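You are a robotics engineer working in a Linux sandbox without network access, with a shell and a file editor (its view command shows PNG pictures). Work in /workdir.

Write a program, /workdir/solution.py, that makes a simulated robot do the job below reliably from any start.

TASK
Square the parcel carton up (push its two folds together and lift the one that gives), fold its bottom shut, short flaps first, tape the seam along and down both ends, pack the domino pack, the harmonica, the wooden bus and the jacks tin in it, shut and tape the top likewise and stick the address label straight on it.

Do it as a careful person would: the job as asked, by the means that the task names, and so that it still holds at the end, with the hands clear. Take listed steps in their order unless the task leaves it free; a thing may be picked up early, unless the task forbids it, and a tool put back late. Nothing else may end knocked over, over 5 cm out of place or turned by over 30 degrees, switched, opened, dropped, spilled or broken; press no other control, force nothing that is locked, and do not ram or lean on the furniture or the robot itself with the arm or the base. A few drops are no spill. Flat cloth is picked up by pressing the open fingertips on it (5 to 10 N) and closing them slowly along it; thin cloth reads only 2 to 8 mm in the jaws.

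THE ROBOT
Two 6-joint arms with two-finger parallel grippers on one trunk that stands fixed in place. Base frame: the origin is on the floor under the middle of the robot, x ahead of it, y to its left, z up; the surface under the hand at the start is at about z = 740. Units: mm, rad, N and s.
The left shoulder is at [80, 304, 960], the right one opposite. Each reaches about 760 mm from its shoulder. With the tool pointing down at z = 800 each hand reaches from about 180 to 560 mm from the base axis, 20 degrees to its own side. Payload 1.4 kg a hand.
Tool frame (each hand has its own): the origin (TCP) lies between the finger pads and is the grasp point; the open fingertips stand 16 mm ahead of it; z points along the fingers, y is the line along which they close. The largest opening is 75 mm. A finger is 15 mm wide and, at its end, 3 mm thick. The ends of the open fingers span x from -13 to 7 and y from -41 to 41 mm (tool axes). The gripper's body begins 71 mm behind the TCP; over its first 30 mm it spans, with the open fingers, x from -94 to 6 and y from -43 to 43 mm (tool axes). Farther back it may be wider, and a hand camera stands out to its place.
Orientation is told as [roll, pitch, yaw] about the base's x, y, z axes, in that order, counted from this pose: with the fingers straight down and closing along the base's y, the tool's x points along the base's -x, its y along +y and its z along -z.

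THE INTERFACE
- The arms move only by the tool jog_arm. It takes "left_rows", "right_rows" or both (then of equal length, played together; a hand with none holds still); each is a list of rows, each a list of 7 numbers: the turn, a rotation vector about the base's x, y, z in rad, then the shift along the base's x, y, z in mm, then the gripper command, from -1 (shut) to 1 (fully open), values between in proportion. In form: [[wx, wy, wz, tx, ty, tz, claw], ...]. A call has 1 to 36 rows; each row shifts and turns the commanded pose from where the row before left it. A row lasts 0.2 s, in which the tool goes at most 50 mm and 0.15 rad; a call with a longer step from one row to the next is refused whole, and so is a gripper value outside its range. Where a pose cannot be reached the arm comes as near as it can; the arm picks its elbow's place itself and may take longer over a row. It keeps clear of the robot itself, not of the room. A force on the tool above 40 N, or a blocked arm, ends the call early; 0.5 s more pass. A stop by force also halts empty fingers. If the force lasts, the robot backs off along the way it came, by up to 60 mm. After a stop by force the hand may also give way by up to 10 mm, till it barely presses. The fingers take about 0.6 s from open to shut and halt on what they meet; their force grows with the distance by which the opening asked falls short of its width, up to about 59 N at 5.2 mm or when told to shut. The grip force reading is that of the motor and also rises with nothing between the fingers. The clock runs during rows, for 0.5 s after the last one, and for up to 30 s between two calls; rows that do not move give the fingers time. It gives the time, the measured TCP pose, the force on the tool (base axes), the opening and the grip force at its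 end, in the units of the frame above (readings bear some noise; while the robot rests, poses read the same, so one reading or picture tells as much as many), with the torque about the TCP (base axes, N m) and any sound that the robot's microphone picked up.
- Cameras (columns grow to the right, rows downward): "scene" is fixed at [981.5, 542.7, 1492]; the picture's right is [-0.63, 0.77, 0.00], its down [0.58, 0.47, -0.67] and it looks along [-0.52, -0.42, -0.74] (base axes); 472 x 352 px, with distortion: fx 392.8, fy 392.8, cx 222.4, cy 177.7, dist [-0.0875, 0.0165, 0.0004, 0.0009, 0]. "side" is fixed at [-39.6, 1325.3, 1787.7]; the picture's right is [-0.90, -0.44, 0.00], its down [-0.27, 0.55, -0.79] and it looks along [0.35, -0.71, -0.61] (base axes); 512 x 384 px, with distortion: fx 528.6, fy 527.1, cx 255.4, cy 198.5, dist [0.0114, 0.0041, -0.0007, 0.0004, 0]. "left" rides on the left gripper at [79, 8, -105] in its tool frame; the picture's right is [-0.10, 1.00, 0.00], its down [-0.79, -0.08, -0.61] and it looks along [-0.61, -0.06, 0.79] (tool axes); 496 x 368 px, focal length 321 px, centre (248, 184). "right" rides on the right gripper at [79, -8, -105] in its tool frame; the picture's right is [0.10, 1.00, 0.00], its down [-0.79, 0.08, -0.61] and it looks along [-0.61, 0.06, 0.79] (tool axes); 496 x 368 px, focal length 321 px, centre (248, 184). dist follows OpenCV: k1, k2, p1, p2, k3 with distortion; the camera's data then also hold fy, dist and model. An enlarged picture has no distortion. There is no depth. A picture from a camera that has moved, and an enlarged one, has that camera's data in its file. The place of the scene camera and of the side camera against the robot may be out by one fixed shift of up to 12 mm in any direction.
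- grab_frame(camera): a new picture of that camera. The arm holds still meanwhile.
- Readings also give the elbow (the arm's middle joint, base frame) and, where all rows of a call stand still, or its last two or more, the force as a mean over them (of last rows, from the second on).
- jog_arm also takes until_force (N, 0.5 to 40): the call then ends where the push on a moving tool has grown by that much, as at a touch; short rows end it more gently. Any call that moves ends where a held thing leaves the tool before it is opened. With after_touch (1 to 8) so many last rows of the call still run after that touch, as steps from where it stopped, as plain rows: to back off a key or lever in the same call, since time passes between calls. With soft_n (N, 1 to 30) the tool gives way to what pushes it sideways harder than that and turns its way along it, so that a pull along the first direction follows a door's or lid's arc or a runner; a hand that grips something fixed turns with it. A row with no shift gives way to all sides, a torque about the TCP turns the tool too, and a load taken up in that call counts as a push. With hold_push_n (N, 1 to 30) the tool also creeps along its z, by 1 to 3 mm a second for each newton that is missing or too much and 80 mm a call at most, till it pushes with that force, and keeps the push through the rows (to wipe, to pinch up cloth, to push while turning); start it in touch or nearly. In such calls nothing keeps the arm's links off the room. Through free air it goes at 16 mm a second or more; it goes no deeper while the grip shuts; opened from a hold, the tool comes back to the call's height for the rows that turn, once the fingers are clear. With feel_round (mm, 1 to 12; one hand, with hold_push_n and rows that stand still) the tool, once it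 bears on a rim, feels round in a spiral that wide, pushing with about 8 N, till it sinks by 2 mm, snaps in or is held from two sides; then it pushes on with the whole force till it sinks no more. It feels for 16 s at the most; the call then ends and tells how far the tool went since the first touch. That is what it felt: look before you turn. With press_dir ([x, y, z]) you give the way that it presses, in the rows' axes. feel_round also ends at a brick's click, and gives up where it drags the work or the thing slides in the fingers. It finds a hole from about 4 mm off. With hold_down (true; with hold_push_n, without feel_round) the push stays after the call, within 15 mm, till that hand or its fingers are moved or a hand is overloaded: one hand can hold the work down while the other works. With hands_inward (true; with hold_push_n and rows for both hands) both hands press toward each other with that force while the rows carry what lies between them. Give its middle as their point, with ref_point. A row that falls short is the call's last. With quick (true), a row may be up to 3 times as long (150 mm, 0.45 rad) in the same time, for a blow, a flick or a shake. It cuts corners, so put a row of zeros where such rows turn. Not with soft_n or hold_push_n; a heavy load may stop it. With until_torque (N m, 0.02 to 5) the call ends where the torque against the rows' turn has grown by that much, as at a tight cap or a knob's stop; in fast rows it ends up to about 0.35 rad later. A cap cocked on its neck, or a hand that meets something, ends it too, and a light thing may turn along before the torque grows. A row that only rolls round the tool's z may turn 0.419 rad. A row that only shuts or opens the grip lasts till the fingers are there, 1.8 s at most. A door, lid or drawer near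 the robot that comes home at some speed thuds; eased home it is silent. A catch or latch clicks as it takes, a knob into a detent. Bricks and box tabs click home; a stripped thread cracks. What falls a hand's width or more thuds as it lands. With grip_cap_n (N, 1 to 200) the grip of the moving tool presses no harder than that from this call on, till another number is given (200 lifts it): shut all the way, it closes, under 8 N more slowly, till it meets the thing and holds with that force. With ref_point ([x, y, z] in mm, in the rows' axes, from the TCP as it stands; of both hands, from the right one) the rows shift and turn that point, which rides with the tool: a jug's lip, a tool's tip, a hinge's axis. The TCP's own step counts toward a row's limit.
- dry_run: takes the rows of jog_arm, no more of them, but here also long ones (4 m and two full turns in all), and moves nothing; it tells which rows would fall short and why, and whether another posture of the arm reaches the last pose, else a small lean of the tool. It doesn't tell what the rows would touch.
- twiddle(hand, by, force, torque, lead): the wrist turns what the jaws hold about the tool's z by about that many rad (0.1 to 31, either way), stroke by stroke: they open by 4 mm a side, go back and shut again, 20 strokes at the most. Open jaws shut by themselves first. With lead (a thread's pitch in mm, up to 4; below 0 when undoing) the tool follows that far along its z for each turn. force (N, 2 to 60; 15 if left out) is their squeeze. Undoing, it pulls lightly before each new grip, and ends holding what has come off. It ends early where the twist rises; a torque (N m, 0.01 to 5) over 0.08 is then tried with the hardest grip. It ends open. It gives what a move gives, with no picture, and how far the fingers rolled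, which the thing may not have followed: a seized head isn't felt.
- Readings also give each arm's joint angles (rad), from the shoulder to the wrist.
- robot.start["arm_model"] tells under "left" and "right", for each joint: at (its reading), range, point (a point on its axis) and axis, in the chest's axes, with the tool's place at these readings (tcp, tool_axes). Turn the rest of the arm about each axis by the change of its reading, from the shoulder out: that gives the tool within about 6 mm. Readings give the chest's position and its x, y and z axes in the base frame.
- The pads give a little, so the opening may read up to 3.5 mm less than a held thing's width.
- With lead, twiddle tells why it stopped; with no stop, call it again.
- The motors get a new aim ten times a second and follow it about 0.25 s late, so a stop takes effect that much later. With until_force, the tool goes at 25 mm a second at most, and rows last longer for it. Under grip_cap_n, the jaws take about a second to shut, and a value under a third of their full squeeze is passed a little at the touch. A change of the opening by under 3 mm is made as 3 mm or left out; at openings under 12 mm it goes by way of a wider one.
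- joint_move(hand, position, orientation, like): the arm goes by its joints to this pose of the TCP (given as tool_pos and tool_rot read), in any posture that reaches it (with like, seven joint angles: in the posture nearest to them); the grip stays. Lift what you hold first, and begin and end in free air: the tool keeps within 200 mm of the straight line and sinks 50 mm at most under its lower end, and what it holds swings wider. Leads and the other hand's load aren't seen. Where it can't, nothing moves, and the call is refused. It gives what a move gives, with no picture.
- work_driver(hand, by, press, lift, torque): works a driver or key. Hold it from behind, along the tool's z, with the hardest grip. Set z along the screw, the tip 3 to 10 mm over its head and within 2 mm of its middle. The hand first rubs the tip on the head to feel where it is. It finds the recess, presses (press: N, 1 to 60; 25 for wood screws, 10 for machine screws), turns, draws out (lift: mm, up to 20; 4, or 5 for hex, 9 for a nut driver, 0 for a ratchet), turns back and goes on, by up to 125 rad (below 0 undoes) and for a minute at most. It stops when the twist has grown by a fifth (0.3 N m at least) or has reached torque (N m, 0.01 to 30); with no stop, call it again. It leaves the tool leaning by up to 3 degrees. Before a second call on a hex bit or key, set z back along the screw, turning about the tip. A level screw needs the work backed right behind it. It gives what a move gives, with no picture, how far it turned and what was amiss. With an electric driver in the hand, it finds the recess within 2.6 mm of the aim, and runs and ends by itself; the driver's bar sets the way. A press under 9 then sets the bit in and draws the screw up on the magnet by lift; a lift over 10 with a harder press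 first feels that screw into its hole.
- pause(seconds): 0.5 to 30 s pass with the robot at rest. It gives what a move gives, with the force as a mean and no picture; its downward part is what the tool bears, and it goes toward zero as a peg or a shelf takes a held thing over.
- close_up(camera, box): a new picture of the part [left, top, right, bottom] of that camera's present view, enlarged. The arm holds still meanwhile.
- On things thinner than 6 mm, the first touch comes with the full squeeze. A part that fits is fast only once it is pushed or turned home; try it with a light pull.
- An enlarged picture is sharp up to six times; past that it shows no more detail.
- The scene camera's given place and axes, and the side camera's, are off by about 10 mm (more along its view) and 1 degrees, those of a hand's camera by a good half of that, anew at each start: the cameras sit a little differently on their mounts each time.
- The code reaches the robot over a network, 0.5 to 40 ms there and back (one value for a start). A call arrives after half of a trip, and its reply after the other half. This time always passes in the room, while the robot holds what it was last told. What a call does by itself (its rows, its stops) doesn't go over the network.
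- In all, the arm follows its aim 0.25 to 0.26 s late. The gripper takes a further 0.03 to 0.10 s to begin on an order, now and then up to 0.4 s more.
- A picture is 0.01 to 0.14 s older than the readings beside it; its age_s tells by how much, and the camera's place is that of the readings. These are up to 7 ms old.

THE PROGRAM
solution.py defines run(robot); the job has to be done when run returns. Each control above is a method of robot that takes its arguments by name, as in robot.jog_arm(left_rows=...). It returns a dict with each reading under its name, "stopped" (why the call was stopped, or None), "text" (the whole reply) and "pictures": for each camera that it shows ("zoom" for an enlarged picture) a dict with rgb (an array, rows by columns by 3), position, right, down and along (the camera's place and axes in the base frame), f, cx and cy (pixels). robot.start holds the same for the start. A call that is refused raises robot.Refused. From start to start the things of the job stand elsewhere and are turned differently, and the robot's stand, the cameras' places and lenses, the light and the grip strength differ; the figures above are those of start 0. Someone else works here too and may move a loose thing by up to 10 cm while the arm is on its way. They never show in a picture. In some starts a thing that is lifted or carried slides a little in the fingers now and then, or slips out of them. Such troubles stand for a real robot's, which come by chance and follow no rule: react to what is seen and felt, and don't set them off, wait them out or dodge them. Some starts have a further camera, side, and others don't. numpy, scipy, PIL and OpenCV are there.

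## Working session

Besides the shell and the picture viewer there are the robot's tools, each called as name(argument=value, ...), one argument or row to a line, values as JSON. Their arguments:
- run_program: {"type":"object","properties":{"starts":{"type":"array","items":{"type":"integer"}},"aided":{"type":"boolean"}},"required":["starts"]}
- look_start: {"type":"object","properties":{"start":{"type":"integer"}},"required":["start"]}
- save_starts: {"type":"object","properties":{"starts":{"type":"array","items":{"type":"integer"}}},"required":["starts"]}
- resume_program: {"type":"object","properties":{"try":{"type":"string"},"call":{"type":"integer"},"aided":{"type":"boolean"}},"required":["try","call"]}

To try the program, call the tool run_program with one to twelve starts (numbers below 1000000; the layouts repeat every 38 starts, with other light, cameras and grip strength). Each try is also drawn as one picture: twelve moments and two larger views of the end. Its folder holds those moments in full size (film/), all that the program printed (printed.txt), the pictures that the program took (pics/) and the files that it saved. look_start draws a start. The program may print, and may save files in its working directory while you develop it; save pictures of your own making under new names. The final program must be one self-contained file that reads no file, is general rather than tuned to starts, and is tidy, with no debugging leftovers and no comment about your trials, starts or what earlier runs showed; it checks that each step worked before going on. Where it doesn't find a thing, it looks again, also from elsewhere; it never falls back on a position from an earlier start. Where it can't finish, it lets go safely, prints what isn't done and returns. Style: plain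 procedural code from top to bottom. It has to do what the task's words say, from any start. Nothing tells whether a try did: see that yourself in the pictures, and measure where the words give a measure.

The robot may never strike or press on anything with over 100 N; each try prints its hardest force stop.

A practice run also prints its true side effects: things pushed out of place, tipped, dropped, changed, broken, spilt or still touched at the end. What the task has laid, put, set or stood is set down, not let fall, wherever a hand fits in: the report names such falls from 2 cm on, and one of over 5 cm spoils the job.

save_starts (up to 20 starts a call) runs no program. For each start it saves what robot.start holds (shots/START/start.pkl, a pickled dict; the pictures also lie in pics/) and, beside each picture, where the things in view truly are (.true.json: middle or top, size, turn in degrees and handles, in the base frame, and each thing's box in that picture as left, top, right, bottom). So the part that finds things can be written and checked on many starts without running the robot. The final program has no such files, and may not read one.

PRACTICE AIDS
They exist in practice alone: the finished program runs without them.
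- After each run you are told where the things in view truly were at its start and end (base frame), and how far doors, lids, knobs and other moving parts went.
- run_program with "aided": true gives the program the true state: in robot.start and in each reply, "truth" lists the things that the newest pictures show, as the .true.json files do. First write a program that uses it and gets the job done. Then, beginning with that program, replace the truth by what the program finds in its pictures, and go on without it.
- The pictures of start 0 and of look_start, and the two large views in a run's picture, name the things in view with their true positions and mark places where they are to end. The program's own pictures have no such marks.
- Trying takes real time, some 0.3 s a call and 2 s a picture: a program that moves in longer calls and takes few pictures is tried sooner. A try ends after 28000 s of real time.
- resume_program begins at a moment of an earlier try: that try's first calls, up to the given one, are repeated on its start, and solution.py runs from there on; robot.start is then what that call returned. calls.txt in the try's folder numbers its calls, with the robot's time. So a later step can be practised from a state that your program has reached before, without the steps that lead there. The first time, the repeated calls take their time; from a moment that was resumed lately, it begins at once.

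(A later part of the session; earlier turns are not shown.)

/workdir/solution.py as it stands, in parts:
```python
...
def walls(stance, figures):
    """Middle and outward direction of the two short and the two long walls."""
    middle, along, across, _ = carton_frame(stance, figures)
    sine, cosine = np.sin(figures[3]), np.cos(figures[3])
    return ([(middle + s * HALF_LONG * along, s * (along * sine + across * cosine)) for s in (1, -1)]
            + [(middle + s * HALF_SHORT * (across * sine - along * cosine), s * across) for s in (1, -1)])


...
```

View /workdir/v/w0.png

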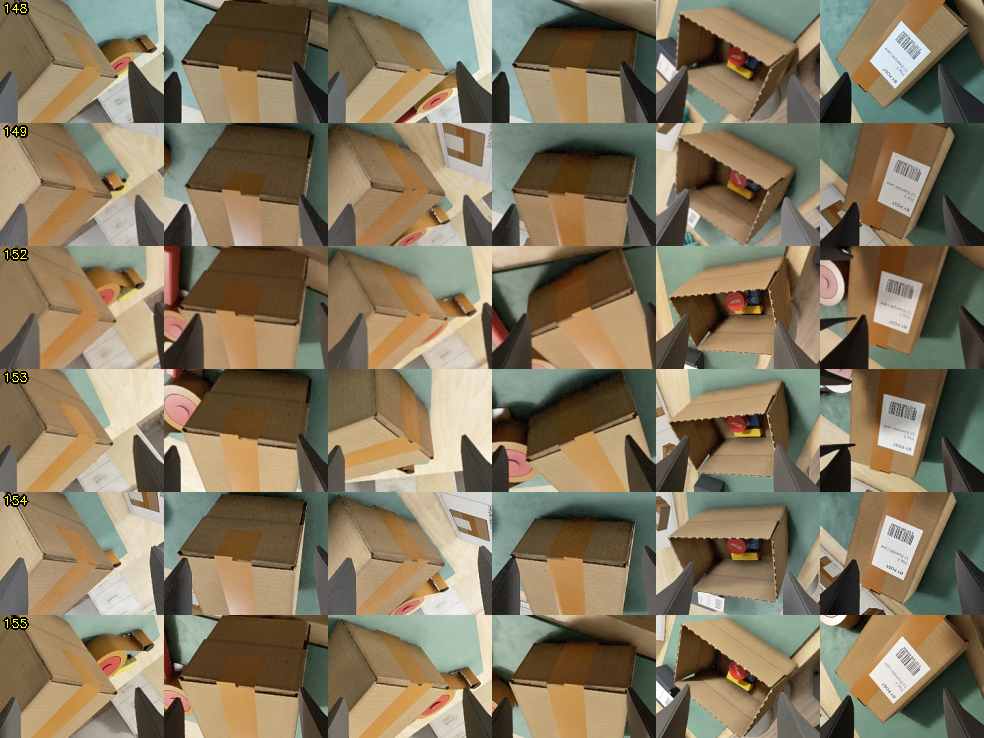

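View /workdir/v/w1.png

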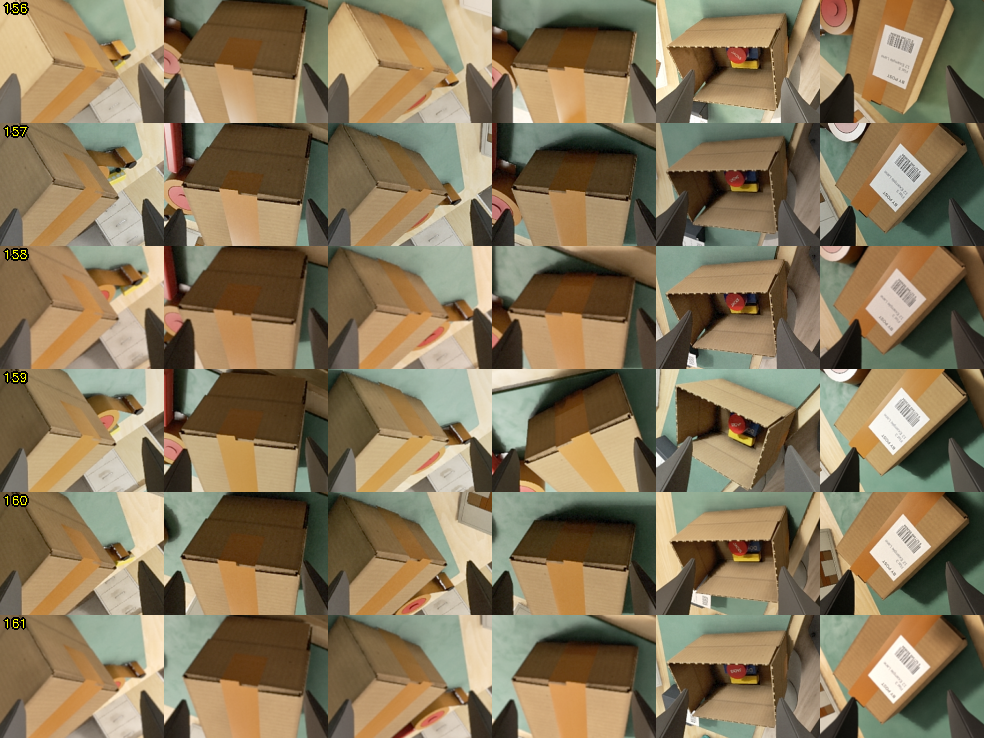

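```bash
cd /workdir
sed -n 1,500p solution.py
```

```text
"""Square up a flat parcel carton, tape its bottom, pack it, tape its top and label it.

Units are mm, rad and N. A pose is (position, rotation matrix) of a tool. The program first
calibrates both arms and their cameras on the packing board; from then on all poses are true ones
in the frame of that calibration, and only move() and tool_pose() deal with the robot's own figures.
A solid is a list of boxes, each (middle, axes, half sizes).
A step that cannot go on raises RuntimeError.
"""
import re

import cv2
import numpy as np

X, Y, Z = np.eye(3)
HANDS = ("left", "right")
SIDE = {"left": 1, "right": -1}
OTHER = {"left": "right", "right": "left"}

state = {}


def require(condition, complaint):
    if not condition:
        raise RuntimeError(complaint)


# ---------------------------------------------------------------- geometry

def vec(*values):
    return np.array(values, float)


def norm(v):
    return float(np.linalg.norm(v))


def unit(v):
    return v / norm(v)


def level(v):
    return v * vec(1, 1, 0)


def cross(a, b):
    return vec(a[1] * b[2] - a[2] * b[1], a[2] * b[0] - a[0] * b[2], a[0] * b[1] - a[1] * b[0])


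def rot(w):
    """Rotation matrix of a rotation vector."""
    return cv2.Rodrigues(np.asarray(w, float))[0]


def rotvec(R):
    return cv2.Rodrigues(R)[0].ravel()


def axes(x, y, z):
    return np.column_stack([x, y, z])


def heading(angle):
    return vec(np.cos(angle), np.sin(angle), 0)


def azimuth(v):
    return float(np.arctan2(v[1], v[0]))


def wrap(angle, period=2 * np.pi):
    return (angle + period / 2) % period - period / 2


def drum(middle, R, radius, half_height):
    """A cylinder along the third axis of R, as a solid."""
    half = vec(0.985 * radius, 0.264 * radius, half_height)
    return [(middle, R @ rot(Z * k * np.pi / 6), half) for k in range(6)]


def stack(solid):
    return [np.array(part) for part in zip(*solid)]


def distances(points, boxes):
    """Signed distance of each point to the nearest of the stacked boxes."""
    middles, Rs, halves = boxes
    beyond = np.abs((points[None] - middles[:, None]) @ Rs) - halves[:, None]
    outside = np.sqrt((np.maximum(beyond, 0) ** 2).sum(2))
    return (outside + np.minimum(beyond.max(2), 0)).min(0)


def least_squares(misfit, x, prior, spread, tolerance, rounds=4):
    """Gauss-Newton fit with a Gaussian prior, in which misfits beyond the tolerance count little."""
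    for _ in range(rounds):
        r = misfit(x)
        J = np.column_stack([(misfit(x + 1e-3 * step) - r) * 1e3 for step in np.diag(spread)])
        change = np.zeros(len(x))
        for _ in range(6):
            weight = 1 / (1 + ((r + J @ change) / tolerance) ** 2) / 9
            normal = J.T @ (J * weight[:, None]) + np.eye(len(x))
            change = -np.linalg.solve(normal, J.T @ (weight * r) + (x - prior) / spread)
        x = x + change * spread
        if np.abs(change).max() < 0.01:
            break
    return x


# ---------------------------------------------------------------- the arms

DOWN = np.diag([-1.0, 1, -1])
TIP = vec(0, 0, 16)
FULL_OPENING = 75
BASE = {hand: vec(60, 300 * SIDE[hand], 960) for hand in HANDS}
SHOULDER, UPPER_ARM, WRIST = 20, 264, 74
FOREARM, FOREARM_BEND = np.hypot(245, 60), np.arctan2(60, 245)
WRIST_TO_TOOL = vec(44, 0, 166.3)
JOINT_LOW = vec(-2.583, -1.536, 0.035, -1.536, 0.035, -2.059)
JOINT_HIGH = vec(3.019, 2.059, 3.054, 1.536, 3.107, 2.059)
SERVO_STIFFNESS = vec(250, 220, 220, 11, 12, 9.5)           # N m per rad
LINK_GIVE = np.radians([0, 0.05, 0.07, 0.4, 0.4, 0.4])      # rad per N m, unseen by the motors
LINK_WEIGHTS = vec(0, 6, 12, 4, 4, 7)


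def joints_for(hand, p, R):
    """Joint angles that give a pose, and how far they are from the nearest limit."""
    wrist = p - R @ WRIST_TO_TOOL - BASE[hand]
    swing = azimuth(wrist)
    out, fingers = heading(swing), R[:, 2]
    pitch = (np.arctan2(fingers @ out, fingers[2]) + 1) % (2 * np.pi) - 1
    lean = np.arcsin(np.clip(fingers @ cross(Z, out), -1, 1))
    r = wrist @ out - SHOULDER - WRIST * np.sin(pitch)
    h = wrist[2] - WRIST * np.cos(pitch)
    stretch = (r * r + h * h - UPPER_ARM ** 2 - FOREARM ** 2) / (2 * UPPER_ARM * FOREARM)
    bend = np.arccos(np.clip(stretch, -1, 1))
    shoulder = np.arctan2(r, h) - np.arctan2(FOREARM * np.sin(bend), UPPER_ARM + FOREARM * np.cos(bend))
    elbow = bend + FOREARM_BEND
    roll = azimuth((rot(Z * swing) @ rot(Y * (pitch - np.pi)) @ rot(X * lean) @ DOWN).T @ R[:, 0])
    s = SIDE[hand]
    q = vec(-s * swing, shoulder, elbow, pitch - shoulder - elbow, np.pi / 2 + s * lean, -s * roll)
    return q, min((q - JOINT_LOW).min(), (JOINT_HIGH - q).min(), bend - 0.25 - max(stretch - 1, 0))


def arm_at(hand, q):
    """The tool's pose at these joint angles, with a point on each joint's axis and these axes."""
    s = SIDE[hand]
    swing, pitch = -s * q[0], q[1] + q[2] + q[3]
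    out = heading(swing)
    points = [BASE[hand], BASE[hand] + SHOULDER * out]
    for length, slope in ((UPPER_ARM, q[1]), (FOREARM, q[1] + q[2] - FOREARM_BEND), (WRIST, pitch)):
        points.append(points[-1] + length * (out * np.sin(slope) + Z * np.cos(slope)))
    pitched = rot(Z * swing) @ rot(Y * (pitch - np.pi))
    R = pitched @ rot(X * s * (q[4] - np.pi / 2)) @ DOWN @ rot(Z * -s * q[5])
    across = pitched[:, 1]
    directions = np.array([-s * Z, across, across, across, s * pitched[:, 0], -s * R[:, 2]])
    return points[4] + R @ WRIST_TO_TOOL, R, np.array(points + points[4:]), directions


def weight_torques(hand, q):
    """Torque of the arm's own weight about each joint, in N m."""
    p, R, points, directions = arm_at(hand, q)
    middles = np.vstack([(points[:3] + points[1:4]) / 2, points[3:5], p + R @ vec(-40, 0, -95)])
    weights = np.cumsum(LINK_WEIGHTS[::-1])[::-1]
    moments = np.cumsum((middles * LINK_WEIGHTS[:, None])[::-1], 0)[::-1] - points * weights[:, None]
    return (moments[:, 0] * directions[:, 1] - moments[:, 1] * directions[:, 0]) / 1000


def corrected(hand, q, torques, errors):
    """True pose at the read joint angles; errors holds six joint offsets, then the base's shift."""
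    p, R = arm_at(hand, q + errors[:6] + LINK_GIVE * torques)[:2]
    return p + errors[6:9], R


def read_pose(hand):
    roll, pitch, yaw = state["reading"][hand + "_tool_rot"]
    return vec(*state["reading"][hand + "_tool_pos"]), rot(Z * yaw) @ rot(Y * pitch) @ rot(X * roll) @ DOWN


def true_pose(hand, pose):
    q = joints_for(hand, *pose)[0]
    return corrected(hand, q, weight_torques(hand, q), state["errors"][hand])


def tool_pose(hand):
    return true_pose(hand, read_pose(hand))


def tip_place(hand):
    p, R = tool_pose(hand)
    return p + R @ TIP


def motor_joints(hand, pose):
    """The joint readings at which the tool truly has this pose, and their margin to the limits."""
    errors = state["errors"][hand]
    q, margin = joints_for(hand, pose[0] - errors[6:9], pose[1])
    q = q - errors[:6] - LINK_GIVE * weight_torques(hand, q)
    return q, min(margin + 0.03, (q - JOINT_LOW).min(), (JOINT_HIGH - q).min())


def placing(point, R, at=TIP):
    """The pose with rotation R that has the tool's point `at` on the given point."""
    return point - R @ at, R


def raised(pose, by):
    return pose[0] + Z * by, pose[1]


def backed_off(pose, by):
    return pose[0] - by * pose[1][:, 2], pose[1]


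def pushing(hand, pose, force, at=TIP):
    """The pose to ask of the soft arm so that, held up at `pose`, its point `at` exerts the force."""
    shift = state["errors"][hand][6:9]
    q = joints_for(hand, pose[0] - shift, pose[1])[0]
    p, R, points, directions = arm_at(hand, q)
    torques = (np.cross(p + R @ at - points, force) * directions).sum(1) / 1000
    p, R = arm_at(hand, q + torques / SERVO_STIFFNESS)[:2]
    return p + shift, R


def within_reach(hand, pose, margin=0.1):
    """The same fingertip place, with the fingers turned as little as the reach needs."""
    tip = pose[0] + pose[1] @ TIP
    out = unit(level(tip - BASE[hand]))
    for angle in np.arange(0, 1.3, 0.03):
        for axis in (cross(out, Z), out / 2, -out / 2, Z / 2, -Z / 2):
            eased = placing(tip, rot(axis * angle) @ pose[1])
            if motor_joints(hand, eased)[1] >= margin:
                return eased
    return pose


# ---------------------------------------------------------------- keeping clear

FINGER_LEVELS = ((15, -5, 3), (9, -11, 4), (2, -17, 5.5), (-6, -25, 7), (-14, -32, 10),
                 (-24, -41, 14), (-36, -53, 19), (-48, -72, 25), (-57, -94, 25))     # z, least x, thickness
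TRUNK = stack([(vec(0, 0, 827), np.eye(3), vec(151, 425, 28)), (vec(0, 0, 400), np.eye(3), vec(90, 90, 400)),
               (vec(-20, 0, 1300), np.eye(3), vec(30, 30, 450))])           # plate, column and mast
PARKED = vec(-0.3, -0.05, 1.55, 1.3, np.pi / 2, 0)
UPWARD = vec(0, -0.25, -0.55, 0.6, 0, 0)                     # a change of joint angles that lifts the hand
HAND_HULL = vec([-38, 0, -71, 85], [-17, 0, 18, 45], [88, 0, -122, 25])     # what the robot keeps off its trunk


def hand_balls(hand, opening):
    """The gripper and its camera as balls (x, y, z, radius) in the tool's frame."""
    balls = []
    for z, least, thickness in FINGER_LEVELS:
        r = thickness / 2
        for x in np.linspace(least + r, 6 - r, 2 + int((6 - least) / (thickness + 6))):
            balls += [(x, s * (opening / 2 + r), z, r) for s in (-1, 1)]
    balls += [(x, y, -79, 13) for x in np.linspace(-83, -5, 4) for y in np.linspace(-34, 34, 4)]
    balls += [(-44, 0, z, 30) for z in (-115, -140, -165)] + [(-85, 0, -113, 14)]
    balls += [(x, 6 * SIDE[hand], -127, 9) for x in (0, 20, 40, 60)] + [(88, 8 * SIDE[hand], -122, 23)]
    return np.array(balls, float)


def as_balls(solid, pose):
    """A solid that is held, as balls in the frame of the tool's pose."""
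    balls = []
    for middle, R, half in solid:
        radius = max(half.min(), 6)
        spots = [np.linspace(-1, 1, 1 + int(1.2 * h / radius - 0.5)) * max(h - radius, 0) for h in half]
        balls += [(*(middle + R @ spot - pose[0]) @ pose[1], 1.1 * radius)
                  for spot in np.stack(np.meshgrid(*spots), -1).reshape(-1, 3)]
    return np.array(balls)


def tool_balls(hand):
    return np.vstack([hand_balls(hand, max(state["opening"][hand], jaw_width(hand))), state["load"][hand]])


def arm_balls(hand, q, tool):
    """The whole arm at the read joint angles as balls; the first eight are its shoulder and upper arm."""
    errors = state["errors"][hand]
    p, R, points, directions = arm_at(hand, q + errors[:6])
    shoulder, elbow, wrist, last = points[1:5]
    motor = directions[4] * SIDE[hand]
    links = [(*(points[0] - Z * drop), 48) for drop in (0, 40)]
    links += [(*(shoulder + (elbow - shoulder) * f), 42) for f in np.linspace(0, 1, 6)]
    links += [(*(elbow + (wrist - elbow) * f), 37) for f in np.linspace(0.17, 1, 6)]
    links += [(*(last + motor * d), 30) for d in (25, 50)] + [(*((wrist + last) / 2 + motor * 30), 32)]
    balls = np.vstack([links, np.column_stack([p + tool[:, :3] @ R.T, tool[:, 3]])])
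    balls[:, :3] += errors[6:9]
    return balls


def present_joints(hand):
    return joints_for(hand, *read_pose(hand))[0]


def balls_gap(a, b):
    squares = (a[:, :3] ** 2).sum(1)[:, None] + (b[:, :3] ** 2).sum(1) - 2 * a[:, :3] @ b[:, :3].T
    return float((np.sqrt(np.maximum(squares, 0)) - a[:, 3:] - b[:, 3]).min())


def obstacles(skip=()):
    return stack([box for name, solid in state["solids"].items() if name not in skip for box in solid])


def own_room(hand, q, balls):
    """Free room between an arm and the robot's own trunk and shoulder, of which the robot keeps wide."""
    p, R = arm_at(hand, q)[:2]
    hull = np.vstack([balls[8:], np.column_stack([p + HAND_HULL[:, :3] @ R.T, HAND_HULL[:, 3]])])
    return min((distances(hull[:, :3], TRUNK) - hull[:, 3]).min(), balls_gap(balls[17:], balls[:8]) - 8)


def clearance(hand, q, tool, boxes, other=None):
    """Free room round an arm at these joint angles."""
    balls = arm_balls(hand, q, tool)
    room = min((distances(balls[4:, :3], boxes) - balls[4:, 3]).min(), own_room(hand, q, balls))
    return room if other is None else min(room, 0.6 * balls_gap(balls, other) - 8)


# ---------------------------------------------------------------- moving

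def command(name, **arguments):
    reply = getattr(state["robot"], name)(**arguments)
    if "left_tool_pos" in reply:
        state["reading"] = reply
    return reply


def resync(*hands):
    """Take a resting, untouched tool's place as the place that it was last sent to."""
    for hand in hands:
        state["aim"][hand] = read_pose(hand)


def play(stations, speed, spin, wait=0, patience=4, **options):
    """Send the hands through stations (position, rotation, opening) given in the robot's own figures.

    A station that proves just out of reach is left out. True if a touch ended the move."""
    rows, aims, legs = {hand: [] for hand in stations}, {hand: [state["aim"][hand]] for hand in stations}, []
    for number, leg in enumerate(zip(*stations.values())):
        steps = {hand: (rotvec(R @ aims[hand][-1][1].T), p - aims[hand][-1][0], opening)
                 for hand, (p, R, opening) in zip(stations, leg)}
        count = int(max(max(norm(w) / spin, norm(d) / speed) for w, d, _ in steps.values())) + 1
        legs += [number] * count
        for hand, (w, d, opening) in steps.items():
            p, R = aims[hand][-1]
            rows[hand] += [[*(w / count), *(d / count), min(2 * opening / FULL_OPENING - 1, 1)]] * count
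            aims[hand] += [(p + d * k / count, rot(w * k / count) @ R) for k in range(1, count + 1)]
    legs += legs[-1:] * wait
    for hand in stations:
        rows[hand] += [[0] * 6 + rows[hand][-1][6:]] * wait
        aims[hand] += aims[hand][-1:] * wait
        state["opening"][hand] = stations[hand][-1][2]
    for first in range(0, len(legs), 36):
        batch = {hand + "_rows": np.array(rows[hand][first:first + 36]).tolist() for hand in stations}
        reply = command("jog_arm", **batch, **options)
        state["heard"] += re.findall(r"\b(rip|snap)\b", " ".join(re.findall(r"heard:.*", reply["text"])))
        if reply["stopped"]:
            resync(*stations)
            require("until_force" in options, reply["stopped"])
            return True
        short = re.search(r"out of reach.*?\(row (\d+)", reply["text"])
        done = min(first + (int(short[1]) if short else 36), len(legs))
        state["aim"].update({hand: aims[hand][done] for hand in stations})
        if short and patience and legs[done - 1] < legs[-1]:
            rest = {hand: path[legs[done - 1] + 1:] for hand, path in stations.items()}
            return play(rest, speed, spin, wait, patience - 1, **options)
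        if short:
            require(all(norm(read_pose(hand)[0] - aims[hand][-1][0]) < 25 for hand in stations), "a pose is out of reach")
            break
    return False


def move(paths, speed=40, spin=0.12, wait=0, opening=None, slack=0.1, **options):
    """Move hands along lists of true poses, each with an optional opening. True if a touch ended it."""
    stations = {}
    for hand, path in paths.items():
        stations[hand] = []
        width = state["opening"][hand] if opening is None else opening
        for pose in path:
            q, margin = motor_joints(hand, pose)
            require(margin > -slack, f"the {hand} hand cannot reach {pose[0].round()}")
            width = pose[2] if len(pose) > 2 else width
            stations[hand].append((*arm_at(hand, np.clip(q, JOINT_LOW + 0.01, JOINT_HIGH - 0.01))[:2], width))
    return play(stations, speed, spin, wait, **options)


def shift(hand, by, speed=40, **options):
    p, R = state["aim"][hand]
    return play({hand: [(p + by, R, state["opening"][hand])]}, speed, 0.12, **options)


def grip(hands, opening, wait=4, **options):
    play({hand: [(*state["aim"][hand], opening)] for hand in hands}, 40, 0.12, wait, **options)


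def jaw_width(hand):
    return state["reading"][hand + "_grip_width"]


def pick_up(hand, name, pose):
    """Note that the hand has taken a thing while at this pose."""
    state["holding"][hand], state["load"][hand] = name, as_balls(state["solids"].pop(name), pose)


def let_go(hand):
    state["holding"][hand], state["load"][hand] = None, np.zeros((0, 4))


def joint_line(a, b):
    """Joint angles from a (left out) to b, close enough together to be checked and followed."""
    count = int(np.abs((b - a) * vec(500, 450, 400, 280, 220, 130)).sum() / 35) + 1
    return [a + (b - a) * k / count for k in range(1, count + 1)]


def find_route(hand, start, goal, other, skip, margin):
    """A way through joint space that keeps clear, by as few and as slight detours as will do."""
    boxes, tool = obstacles(skip), tool_balls(hand)
    ends = [(arm_at(hand, q)[0], clearance(hand, q, tool, boxes, other) - 2) for q in (start, goal)]
    least = min(joints_for(hand, *arm_at(hand, start)[:2])[1], 0) - 0.05
    if ends[1][1] < -4:
        return None

    def is_clear(q):
        p, R = arm_at(hand, q)[:2]
        needed = min([margin] + [room + 0.15 * max(norm(p - end) - 20, 0) for end, room in ends])
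        return clearance(hand, q, tool, boxes, other) >= needed and joints_for(hand, p, R)[1] > least

    chance = np.random.default_rng(0)
    for attempt in range(1500):
        detours = (chance.normal(size=(2, 6)) * 0.4 * chance.random() + chance.random((2, 1)) * UPWARD) * min(attempt / 60, 1)
        shares = vec(0, 1) + chance.random(2) ** 2 * vec(0.4, -0.4)
        vias = [start + (goal - start) * share + detour for share, detour in zip(shares, detours)]
        stops = [start, *np.clip(vias, JOINT_LOW + 0.15, JOINT_HIGH - 0.15), goal] if attempt else [start, goal]
        route = [q for a, b in zip(stops, stops[1:]) for q in joint_line(a, b)]
        if all(map(is_clear, route[::-4] + route)):
            return route
    return None


def travel_joints(goals, speed=45, skip=(), margin=18):
    """Take the hands to these joint angles through free air: together if they can, else in turn."""
    for order in (list(goals), list(goals)[::-1]):
        places, routes = {hand: present_joints(hand) for hand in HANDS}, {}
        for hand in order:
            other = arm_balls(OTHER[hand], places[OTHER[hand]], tool_balls(OTHER[hand]))
            routes[hand] = find_route(hand, places[hand], goals[hand], other, skip, margin)
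            places[hand] = goals[hand]
        if all(routes.values()):
            break
    else:
        require(len(goals) == 2, f"there is no free way for the {hand} hand")
        for hand in HANDS:
            travel_joints({hand: PARKED}, speed, skip, margin)
        for hand in HANDS:
            travel_joints({hand: goals[hand]}, speed, skip, margin)
        return
    longest = max(map(len, routes.values()))
    even = {hand: [route[(k + 1) * len(route) // longest - 1 if (k + 1) * len(route) >= longest else 0]
                   for k in range(longest)] for hand, route in routes.items()}
    tools = {hand: tool_balls(hand) for hand in HANDS}
    together = len(goals) == 2 and all(
        balls_gap(*(arm_balls(hand, even[hand][k], tools[hand]) for hand in HANDS)) > 45 for k in range(longest))
    for group in [even] if together else [{hand: routes[hand]} for hand in order]:
        play({hand: [(*arm_at(hand, q)[:2], state["opening"][hand]) for q in route]
              for hand, route in group.items()}, speed, speed / 320, wait=1)
    resync(*goals)


def travel(goals, opening=None, **options):
    """Take the hands to these true poses through free air."""
    joints = {}
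    for hand, pose in goals.items():
        joints[hand], margin = motor_joints(hand, pose)
        require(margin > 0, f"the {hand} hand cannot reach {pose[0].round()}")
        if opening is not None:
            state["opening"][hand] = opening
    travel_joints(joints, **options)


def park(*hands):
    for hand in hands:
        if norm(present_joints(hand) - PARKED) > 0.2:
            travel_joints({hand: PARKED})


def settle(goals, speed=20):
    """Move to true poses in free air, then make up for what the soft joints have left."""
    for _ in range(2):
        move({hand: [pose] for hand, pose in goals.items()}, speed)
        resync(*goals)


def room_for(hand, pose, boxes, opening):
    """How well a pose can be taken: the free room round the arm, less where a joint nears its limit."""
    q, margin = motor_joints(hand, pose)
    if margin < 0.03:
        return -100
    return min(clearance(hand, q, hand_balls(hand, opening), boxes), 150 * margin)


# ---------------------------------------------------------------- pictures

def place_camera(view, errors):
```

```bash
cd /workdir; cat src/p3_calib.py src/p4_things.py
```

```text
# ---------------------------------------------------------------- calibration

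BOARD_TOP, BOARD_HALF = 749, vec(180, 460, 4.5)
CARD = 3.5
LONG, SHORT = 220, 150                  # the carton's inner sizes
LONG_WALL, SHORT_WALL, FLAP = 91, 82, 76
SURVEY = ((0.42, 0.14, 1.93, 0.72, 1.45, -1.83), (-0.29, 0.37, 1.57, 1.34, 1.2, -1.6),
          (0.67, -0.15, 2.16, 0.6, 1.63, -0.78), (0.7, 0.15, 2.03, 1.06, 2.45, -0.62),
          (-0.35, 0.1, 1.6, 1.35, 1.57, 0.0), (0.49, 0.33, 1.66, 1.3, 2.05, 0.78),
          (-0.1, 0.0, 2.37, 0.72, 0.46, 1.35), (-0.77, -0.07, 2.53, 0.88, 0.35, 1.65),
          (0.1, -0.1, 1.6, 1.4, 1.57, 0.3))
ERROR_SPREAD = vec(0.004, 0.004, 0.004, 0.045, 0.02, 0.05, 9, 9, 9, 6, 6, 6, 0.008, 0.008, 0.008)
CARD_GLOW = 0.7                         # pixels by which blur spreads the brighter side of an edge
FINGERTIPS = vec([6, -39, 16], [6, 39, 16])


def board_solid(x, y, yaw):
    return [(vec(x, y, BOARD_TOP - BOARD_HALF[2]), rot(Z * yaw), BOARD_HALF)]


def flat_solid(x, y, yaw):
    """The carton as it lies folded flat: four walls in two layers, each with its two flaps."""
    Q, solid = rot(Z * yaw), []
    for side, z, slope, length, wall in ((75, 4, 0, LONG, LONG_WALL), (-110, 6.3, -0.035, SHORT, SHORT_WALL),
                                         (-75, 11, 0, LONG, LONG_WALL), (110, 8.3, -0.035, SHORT, SHORT_WALL)):
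        middle, R = vec(x, y, BOARD_TOP) + Q @ vec(0, side, z), Q @ rot(X * slope)
        solid.append((middle, R, vec(wall, length, CARD) / 2))
        solid += [(middle + Q @ X * s * (wall + FLAP) / 2, R, vec(FLAP, length - 6, CARD) / 2) for s in (-1, 1)]
    return solid


def fingertip_pixels(views):
    """The open fingers' tips: the upper ends of the two wedges that stay dark in all pictures."""
    steady = np.percentile([view["rgb"].max(2) for view in views], 70, axis=0).astype(np.float32)
    p, R = views[0]["tool"]
    tips = []
    for u, v in project(views[0], p + FINGERTIPS @ R.T)[0].astype(int):
        patch = cv2.resize(steady[v - 50:v + 70, u - 60:u + 60], None, fx=4, fy=4)
        dark = patch < (np.percentile(patch[320:], 8) + np.median(patch[:160])) / 2
        _, labels, stats, _ = cv2.connectedComponentsWithStats(dark.astype(np.uint8))
        rows, columns = np.nonzero(labels == 1 + stats[1:, cv2.CC_STAT_AREA].argmax())
        tips.append((vec(columns[rows < rows.min() + 10].mean(), rows.min() - 0.5) + 0.5) / 4 - 0.5 + (u - 60, v - 50))
    return np.array(tips)


def fingertip_misfit(view, tips):
    p, R = view["tool"]
    return 4 * (project(view, p + FINGERTIPS @ R.T)[0] - tips).ravel()


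def best_rectangle(image, grid, half, rim, yaws):
    """Place and yaw of the rectangle that has the most of the image inside it and the least round it."""
    cell = grid[0, 1, 1] - grid[0, 0, 1]
    span = int((norm(half) + rim) / cell)
    offsets = np.stack(np.mgrid[-span:span + 1, -span:span + 1], -1) * cell
    results = []
    for yaw in yaws:
        beyond = (np.abs(offsets @ rot(Z * yaw)[:2, :2]) - half).max(-1)
        fit = cv2.filter2D(image, -1, np.sign(-beyond) * (beyond < rim), borderType=cv2.BORDER_CONSTANT)
        results.append((fit.max(), *grid.reshape(-1, 3)[fit.argmax(), :2], yaw))
    return vec(*max(results)[1:])


def rough_layout(views):
    """Board and flat carton, to a few centimetres, from a map of what is green."""
    grid = ground_grid((60, 860), (-760, 760), BOARD_TOP, 6)
    total, count = evidence(views, [np.clip(3.3 - 3 * np.abs(warmth(view) + 1.3), -1, 1) for view in views], grid)
    green = total / (count + 0.5)
    board = best_rectangle(green + 0.5 * count / (count + 0.5), grid, BOARD_HALF[:2], 50, np.arange(-0.12, 0.13, 0.03))
    on_board = (np.abs((grid[..., :2] - board[:2]) @ rot(Z * board[2])[:2, :2]) < BOARD_HALF[:2] - 15).all(-1)
    return board, best_rectangle(-green * on_board, grid, vec(121, 185), 35, np.arange(-0.8, 0.81, 0.05))


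def calibrate(views):
    """Fit the errors of both arms and cameras, the board and the flat carton to the edges in the views."""
    tips, start = {}, []
    for hand in HANDS:
        own = [view for view in views if view["hand"] == hand]
        tips[hand] = fingertip_pixels(own)
        start.append(least_squares(lambda e: fingertip_misfit(place_camera(own[0], e), tips[hand]),
                                   np.zeros(15), 0, ERROR_SPREAD, 1e3))

    def placed(x):
        return [place_camera(view, x[:15] if view["hand"] == "left" else x[15:30]) for view in views]

    views = [dict(view, free=unhidden(view), warmth=warmth(view)) for view in placed(np.concatenate(start))]
    x = prior = np.concatenate([*start, *rough_layout(views)])
    spread = np.concatenate([ERROR_SPREAD, ERROR_SPREAD, (100, 100, 0.2) * 2])
    marks = edge_marks(flat_solid(0, 0, 0) + board_solid(0, 0, 0), 12)

    def misfit(x):
        boxes, cameras = stack(flat_solid(*x[33:]) + board_solid(*x[30:33])), placed(x)
        edges = [((project(view, mark_points(boxes, numbers, places))[0] - pixels) * normals).sum(1)
                 for view, (numbers, places, pixels, normals) in zip(cameras, found)]
        own = {view["hand"]: view for view in cameras}
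        return np.concatenate([fingertip_misfit(own[hand], tips[hand]) for hand in HANDS] + edges)

    for reach in (45, 35, 25, 15, 8, 5):
        flat, board, found = flat_solid(*x[33:]), board_solid(*x[30:33]), []
        for view in placed(x):
            card = outline(view, flat, board, [part[marks[0] < 12] for part in marks])
            rim = outline(view, board, flat, [part[marks[0] == 12] * k for part, k in zip(marks, (0, 1, 1))])
            card, rim = [part[card[4] == 0] for part in card], [part[rim[4] < 0] for part in rim]
            numbers, places, pixels, normals = map(np.concatenate, zip(card, (rim[0] + 12, rim[1], rim[2], -rim[3])))
            pixels, good = find_edges(view, view["warmth"], pixels, normals, reach)
            found.append((numbers[good], places[good], (pixels - CARD_GLOW * normals)[good], normals[good]))
        x = least_squares(misfit, x, prior, spread, reach / 5, 3)
    state["errors"] = {"left": x[:15], "right": x[15:30]}
    for view in placed(x):
        p, R = view["tool"]
        state["mount"][view["hand"]] = R.T @ (view["eye"] - p), R.T @ view["axes"]
    return placed(x), x[30:33], x[33:], np.abs(misfit(x))


# ---------------------------------------------------------------- finding things

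# Ranges of log(red / green), log(blue / green) and log brightness, counted from the carton's colour.
COLOURS = {"card": ((-0.06, 0.15), (-0.2, 0.06), (-9, 0.3)), "shaded card": ((-0.04, 0.6), (-0.7, 0.06), (-9, -0.45)),
           "board": ((-0.8, -0.33), (0.08, 0.42), (-9, 9)),
           "wood": ((-0.2, -0.04), (0.03, 0.22), (-0.3, 9)), "blue": ((-9, -0.35), (0.55, 9), (-9, 9)),
           "red": ((0.2, 9), (0.0, 9), (-9, 9)), "deep red": ((0.7, 9), (-9, 9), (-9, 9)),
           "yellow": ((-0.35, -0.03), (-9, -0.1), (-9, 9)), "pale yellow": ((-0.35, -0.08), (-9, 0.05), (0.25, 9)),
           "lit yellow": ((-0.35, -0.17), (-9, 0.17), (0.25, 9)), "deep yellow": ((-0.35, 0.18), (-9, -0.65), (-9, 9)),
           "tape": ((-9, 9), (-9, -0.25), (-9, 9)), "dark": ((-9, 9), (-9, 9), (-9, -1)),
           "orange": ((0.0, 9), (-9, -0.12), (-9, 9)), "steel": ((-0.3, -0.12), (0.19, 0.5), (-1.5, 9)),
           "dark steel": ((-0.33, -0.07), (0.19, 0.5), (-9, -1.3)),
           "white": ((-0.34, -0.12), (0.24, 0.55), (0.0, 9)), "black": ((-0.36, -0.1), (0.27, 0.7), (-9, -0.5))}
# The things to pack: their size, the colours of their upper part, and that part's size.
ITEMS = {"domino pack": (vec(90, 46, 28), ["blue"], vec(90, 46, 28)), "jacks tin": (vec(52, 52, 28), ["red"], vec(52, 52, 28)),
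         "wooden bus": (vec(80, 32, 30), ["yellow", "pale yellow", "lit yellow", "deep yellow"], vec(79, 25, 24)),
         "harmonica": (vec(102, 28, 20), ["steel", "dark steel"], vec(90, 25, 5))}
FEEDER, LABEL = vec(118, 120, 75), vec(100, 76, 0.4)
ROLL, ROLLER, ROLLER_RADIUS, GUN_HALF_WIDTH = vec(38, 11, 0), vec(142, -51, 0), 11.5, 29
CORNERS = vec(*[(i, j, k) for i in (-1, 1) for j in (-1, 1) for k in (-1, 1)])


def silhouette(view, solid):
    """1 where the picture would show the solid."""
    middles, Rs, halves = stack(solid)
    pixels, depths = project(view, middles[:, None] + (CORNERS * halves[:, None]) @ Rs.transpose(0, 2, 1))
    mask = np.zeros(view["free"].shape, np.uint8)
    for corners in (pixels[depths.min(1) > 15] * 16).astype(np.int32):
        cv2.fillConvexPoly(mask, cv2.convexHull(corners), 1, cv2.LINE_8, 4)
    return mask


def log_colours(view):
    red, green, blue = np.log(cv2.GaussianBlur(view["rgb"], (3, 3), 0.6) + 6).transpose(2, 0, 1)
    return np.dstack([red - green, blue - green, green])


def learn_colours(views, flat, board):
    """Each camera's colour of card, and how strongly it tells the board from that."""
    for hand in HANDS:
        on_card, on_board = [], []
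        for view in (view for view in views if view["hand"] == hand):
            colours, free, card = log_colours(view), view["free"] > 0.9, silhouette(view, flat) > 0
            on_card.append(colours[free & card])
            on_board.append(colours[free & ~card & (silhouette(view, board) > 0) & (warmth(view) < 0)])
        card = np.median(np.vstack(on_card), 0)
        strength = norm((np.median(np.vstack(on_board), 0) - card)[:2]) / 0.55
        state["colour"][hand] = card, vec(strength, strength, 1)


def coloured(view, names):
    """From 0 to 1, how well each pixel has one of these colours."""
    if "tints" not in view:
        card, strength = state["colour"][view["hand"]]
        view["tints"] = ((log_colours(view) - card) / strength).astype(np.float32)
    fits = []
    for name in names:
        low, high = np.array(COLOURS[name], np.float32).T
        fits.append(np.minimum(view["tints"] - low, high - view["tints"]).min(2))
    return np.clip(np.max(fits, 0) / 0.05 + 0.5, 0, 1)


def signal(view, own, around=("board", "wood"), hidden_by=()):
    """1 on a thing's own colours, -1 on those round it, 0 where the picture does not tell."""
    inside = coloured(view, own)
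    image = (inside - coloured(view, around) * (1 - inside)) * view["free"]
    covering = [box for name in hidden_by for box in state["solids"].get(name, [])]
    return image * (1 - cv2.dilate(silhouette(view, covering), np.ones((5, 5)))) if covering else image


def covered(views, images, solid):
    """The sum of the views' images over the solid's silhouettes."""
    masks = [silhouette(view, solid) for view in views]
    return sum(cv2.mean(image, mask)[0] * cv2.countNonZero(mask) for image, mask in zip(images, masks))


def likeness(views, signals, solid):
    """The signals' mean on the solid: near 1 where it is truly there."""
    return covered(views, signals, solid) / (covered(views, [view["free"] for view in views], solid) + 300)


def fit_shape(views, signals, shape, guess, spread, rounds=16):
    """The figures for which shape(figures) covers most of the signals, and their likeness."""
    chance, size = np.random.default_rng(0), len(guess)
    middle, scatter, best = np.zeros(size), np.eye(size), np.zeros(size)
    for _ in range(rounds):
        trials = np.vstack([best, chance.multivariate_normal(middle, scatter, 8 * size + 16)])
        worth = [covered(views, signals, shape(guess + trial * spread)) - 3 * trial @ trial for trial in trials]
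        elite = trials[np.argsort(worth)[::-1][:len(trials) // 5]]
        scatter = 0.35 * scatter + 0.65 * (elite - middle).T @ (elite - middle) / len(elite)
        middle, best = elite.mean(0), elite[0]
    figures = guess + middle * spread
    return figures, likeness(views, signals, shape(figures))


def search_map(views, signals, z, half, near=None):
    """The best place and yaw, on or just off the board, for a level rectangle at height z."""
    x, y, _ = state["board"]
    grid = ground_grid((x - 290, x + 260), (y - 560, y + 560), z, 4)
    if near is not None:
        grid = ground_grid((near[0] - 190, near[0] + 190), (near[1] - 190, near[1] + 190), z, 4)
    total, count = evidence(views, signals, grid)
    inside = (np.abs(grid[..., :2] - (x - 25, y)) < BOARD_HALF[:2] + (15, 50)).all(-1)
    return best_rectangle((total / (count + 0.7) + 0.25) * inside - 0.25, grid, half, 8, np.arange(0, np.pi, 0.15))


def item_shape(name, middle, R, part=0):
    """A thing as a solid: all of it, or with part = 2 its coloured part."""
    half = ITEMS[name][part] / 2
    middle = middle + R[:, 2] * (ITEMS[name][0][2] / 2 - half[2])
    return drum(middle, R, half[0], half[2]) if name == "jacks tin" else [(middle, R, half)]


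def beyond_board(spots):
    return (np.abs((spots[..., :2] - state["board"][:2]) @ rot(Z * state["board"][2])[:2, :2]) - BOARD_HALF[:2]).max(-1)


def item_solid(name, x, y, yaw, part=0):
    """A thing that lies on the board, or on the table beside it."""
    ground = BOARD_TOP - np.interp(beyond_board(vec(x, y)), (-3, 15), (0, 2 * BOARD_HALF[2]))
    return item_shape(name, vec(x, y, ground + ITEMS[name][0][2] / 2), rot(Z * yaw), part)


def gun_solid(middle, R, nose=True):
    """The tape gun: x runs from the handle to the roller, z along the roller."""
    solid = [(middle + R @ vec(x, -17.5, 0), R, vec(21.5, 11.5, 16)) for x in (-131.5, -88.5, -45.5)]
    solid += drum(middle + R @ ROLL, R, 54, 25)
    if nose:
        solid += [(middle + R @ vec(112, -36, 0), R @ rot(Z * -0.5), vec(42, 18, GUN_HALF_WIDTH)),
                  (middle + R @ ROLL, R, vec(22, 22, GUN_HALF_WIDTH))]
    return solid


def lying_gun(x, y, yaw, nose=True):
    return gun_solid(vec(x, y, BOARD_TOP + GUN_HALF_WIDTH), rot(Z * yaw), nose)


def feeder_solid(x, y, yaw):
    return [(vec(x, y, BOARD_TOP + FEEDER[2] / 2), rot(Z * yaw), FEEDER / 2)]


def label_solid(x, y, yaw, z=BOARD_TOP + FEEDER[2]):
    return [(vec(x, y, z), rot(Z * yaw), LABEL / 2)]


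def item_signal(name, view):
    """The signal of a thing; what looks like the table's wood in front of the board is glare on the bus."""
    colours, (height, width) = ITEMS[name][1], view["free"].shape
    hiding = ["gun", "feeder", "label", "carton"] + ["domino pack", "jacks tin"] * (name == "harmonica")
    rays = rays_through(view, np.dstack(np.meshgrid(np.arange(width), np.arange(height))))
    spots = view["eye"] + rays * (view["eye"][2] - BOARD_TOP) / np.maximum(-rays[..., 2:], 1e-3)
    return np.where((beyond_board(spots) < -6) & (name == "wooden bus"),
                    signal(view, colours + ["wood"], ["board"], hiding), signal(view, colours, hidden_by=hiding))


def clear_of_fingers(view):
    """The view with a wider margin round the fingers' roots, whose edges look like steel."""
    free, lower = view["free"].copy(), slice(len(view["free"]) * 3 // 5, None)
    free[lower] = cv2.erode(free, np.ones((9, 33)))[lower]
    return dict(view, free=free)


def see_item(name, views, near=None):
    size, _, seen = ITEMS[name]
    views = [clear_of_fingers(view) for view in views] if name == "harmonica" else views
    signals = [item_signal(name, view) for view in views]
    guess = search_map(views, signals, BOARD_TOP + size[2], seen[:2] / 2, near)
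    figures, quality = fit_shape(views, signals, lambda f: item_solid(name, *f, 2), guess, vec(5, 5, 0.12))
    solid = item_solid(name, *figures, 2)
    wider = [(middle, R, half + vec(14, 14, 0)) for middle, R, half in solid]
    rim, rim_area = (covered(views, images, wider) - covered(views, images, solid)
                     for images in (signals, [view["free"] for view in views]))
    return figures, quality * (rim < -0.14 * rim_area)


def see_gun(views):
    def signals(own, around=("board", "wood")):
        return [signal(view, own, around, ["carton"]) for view in views]

    hub = search_map(views, [a + 0.6 * b for a, b in zip(signals(["orange"], ["board"]), signals(["red"], ["wood"]))],
                     BOARD_TOP + 54, vec(47, 47))
    yaws = np.arange(-np.pi, np.pi, 0.04)
    handles = vec(*hub[:2], BOARD_TOP + 45) + np.array([[rot(Z * yaw) @ vec(x, -28, 0) for x in range(-185, -70, 8)]
                                                        for yaw in yaws])
    total, count = evidence(views, signals(["red"]), handles)
    yaw = yaws[(total / (count + 0.7)).sum(1).argmax()]
    guess = vec(*(hub[:2] - (rot(Z * yaw) @ ROLL)[:2]), yaw)
    return fit_shape(views, signals(["red", "orange"]), lambda f: lying_gun(*f, nose=False), guess, vec(6, 6, 0.06))


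def see_label(views):
    signals = [signal(view, ["white"], ["board", "wood", "black"]) for view in views]
    guess = search_map(views, signals, BOARD_TOP + FEEDER[2], LABEL[:2] / 2)
    figures, quality = fit_shape(views, signals, lambda f: label_solid(*f), guess, vec(4, 4, 0.08))
    return vec(*figures[:2], wrap(figures[2], np.pi)), quality
```

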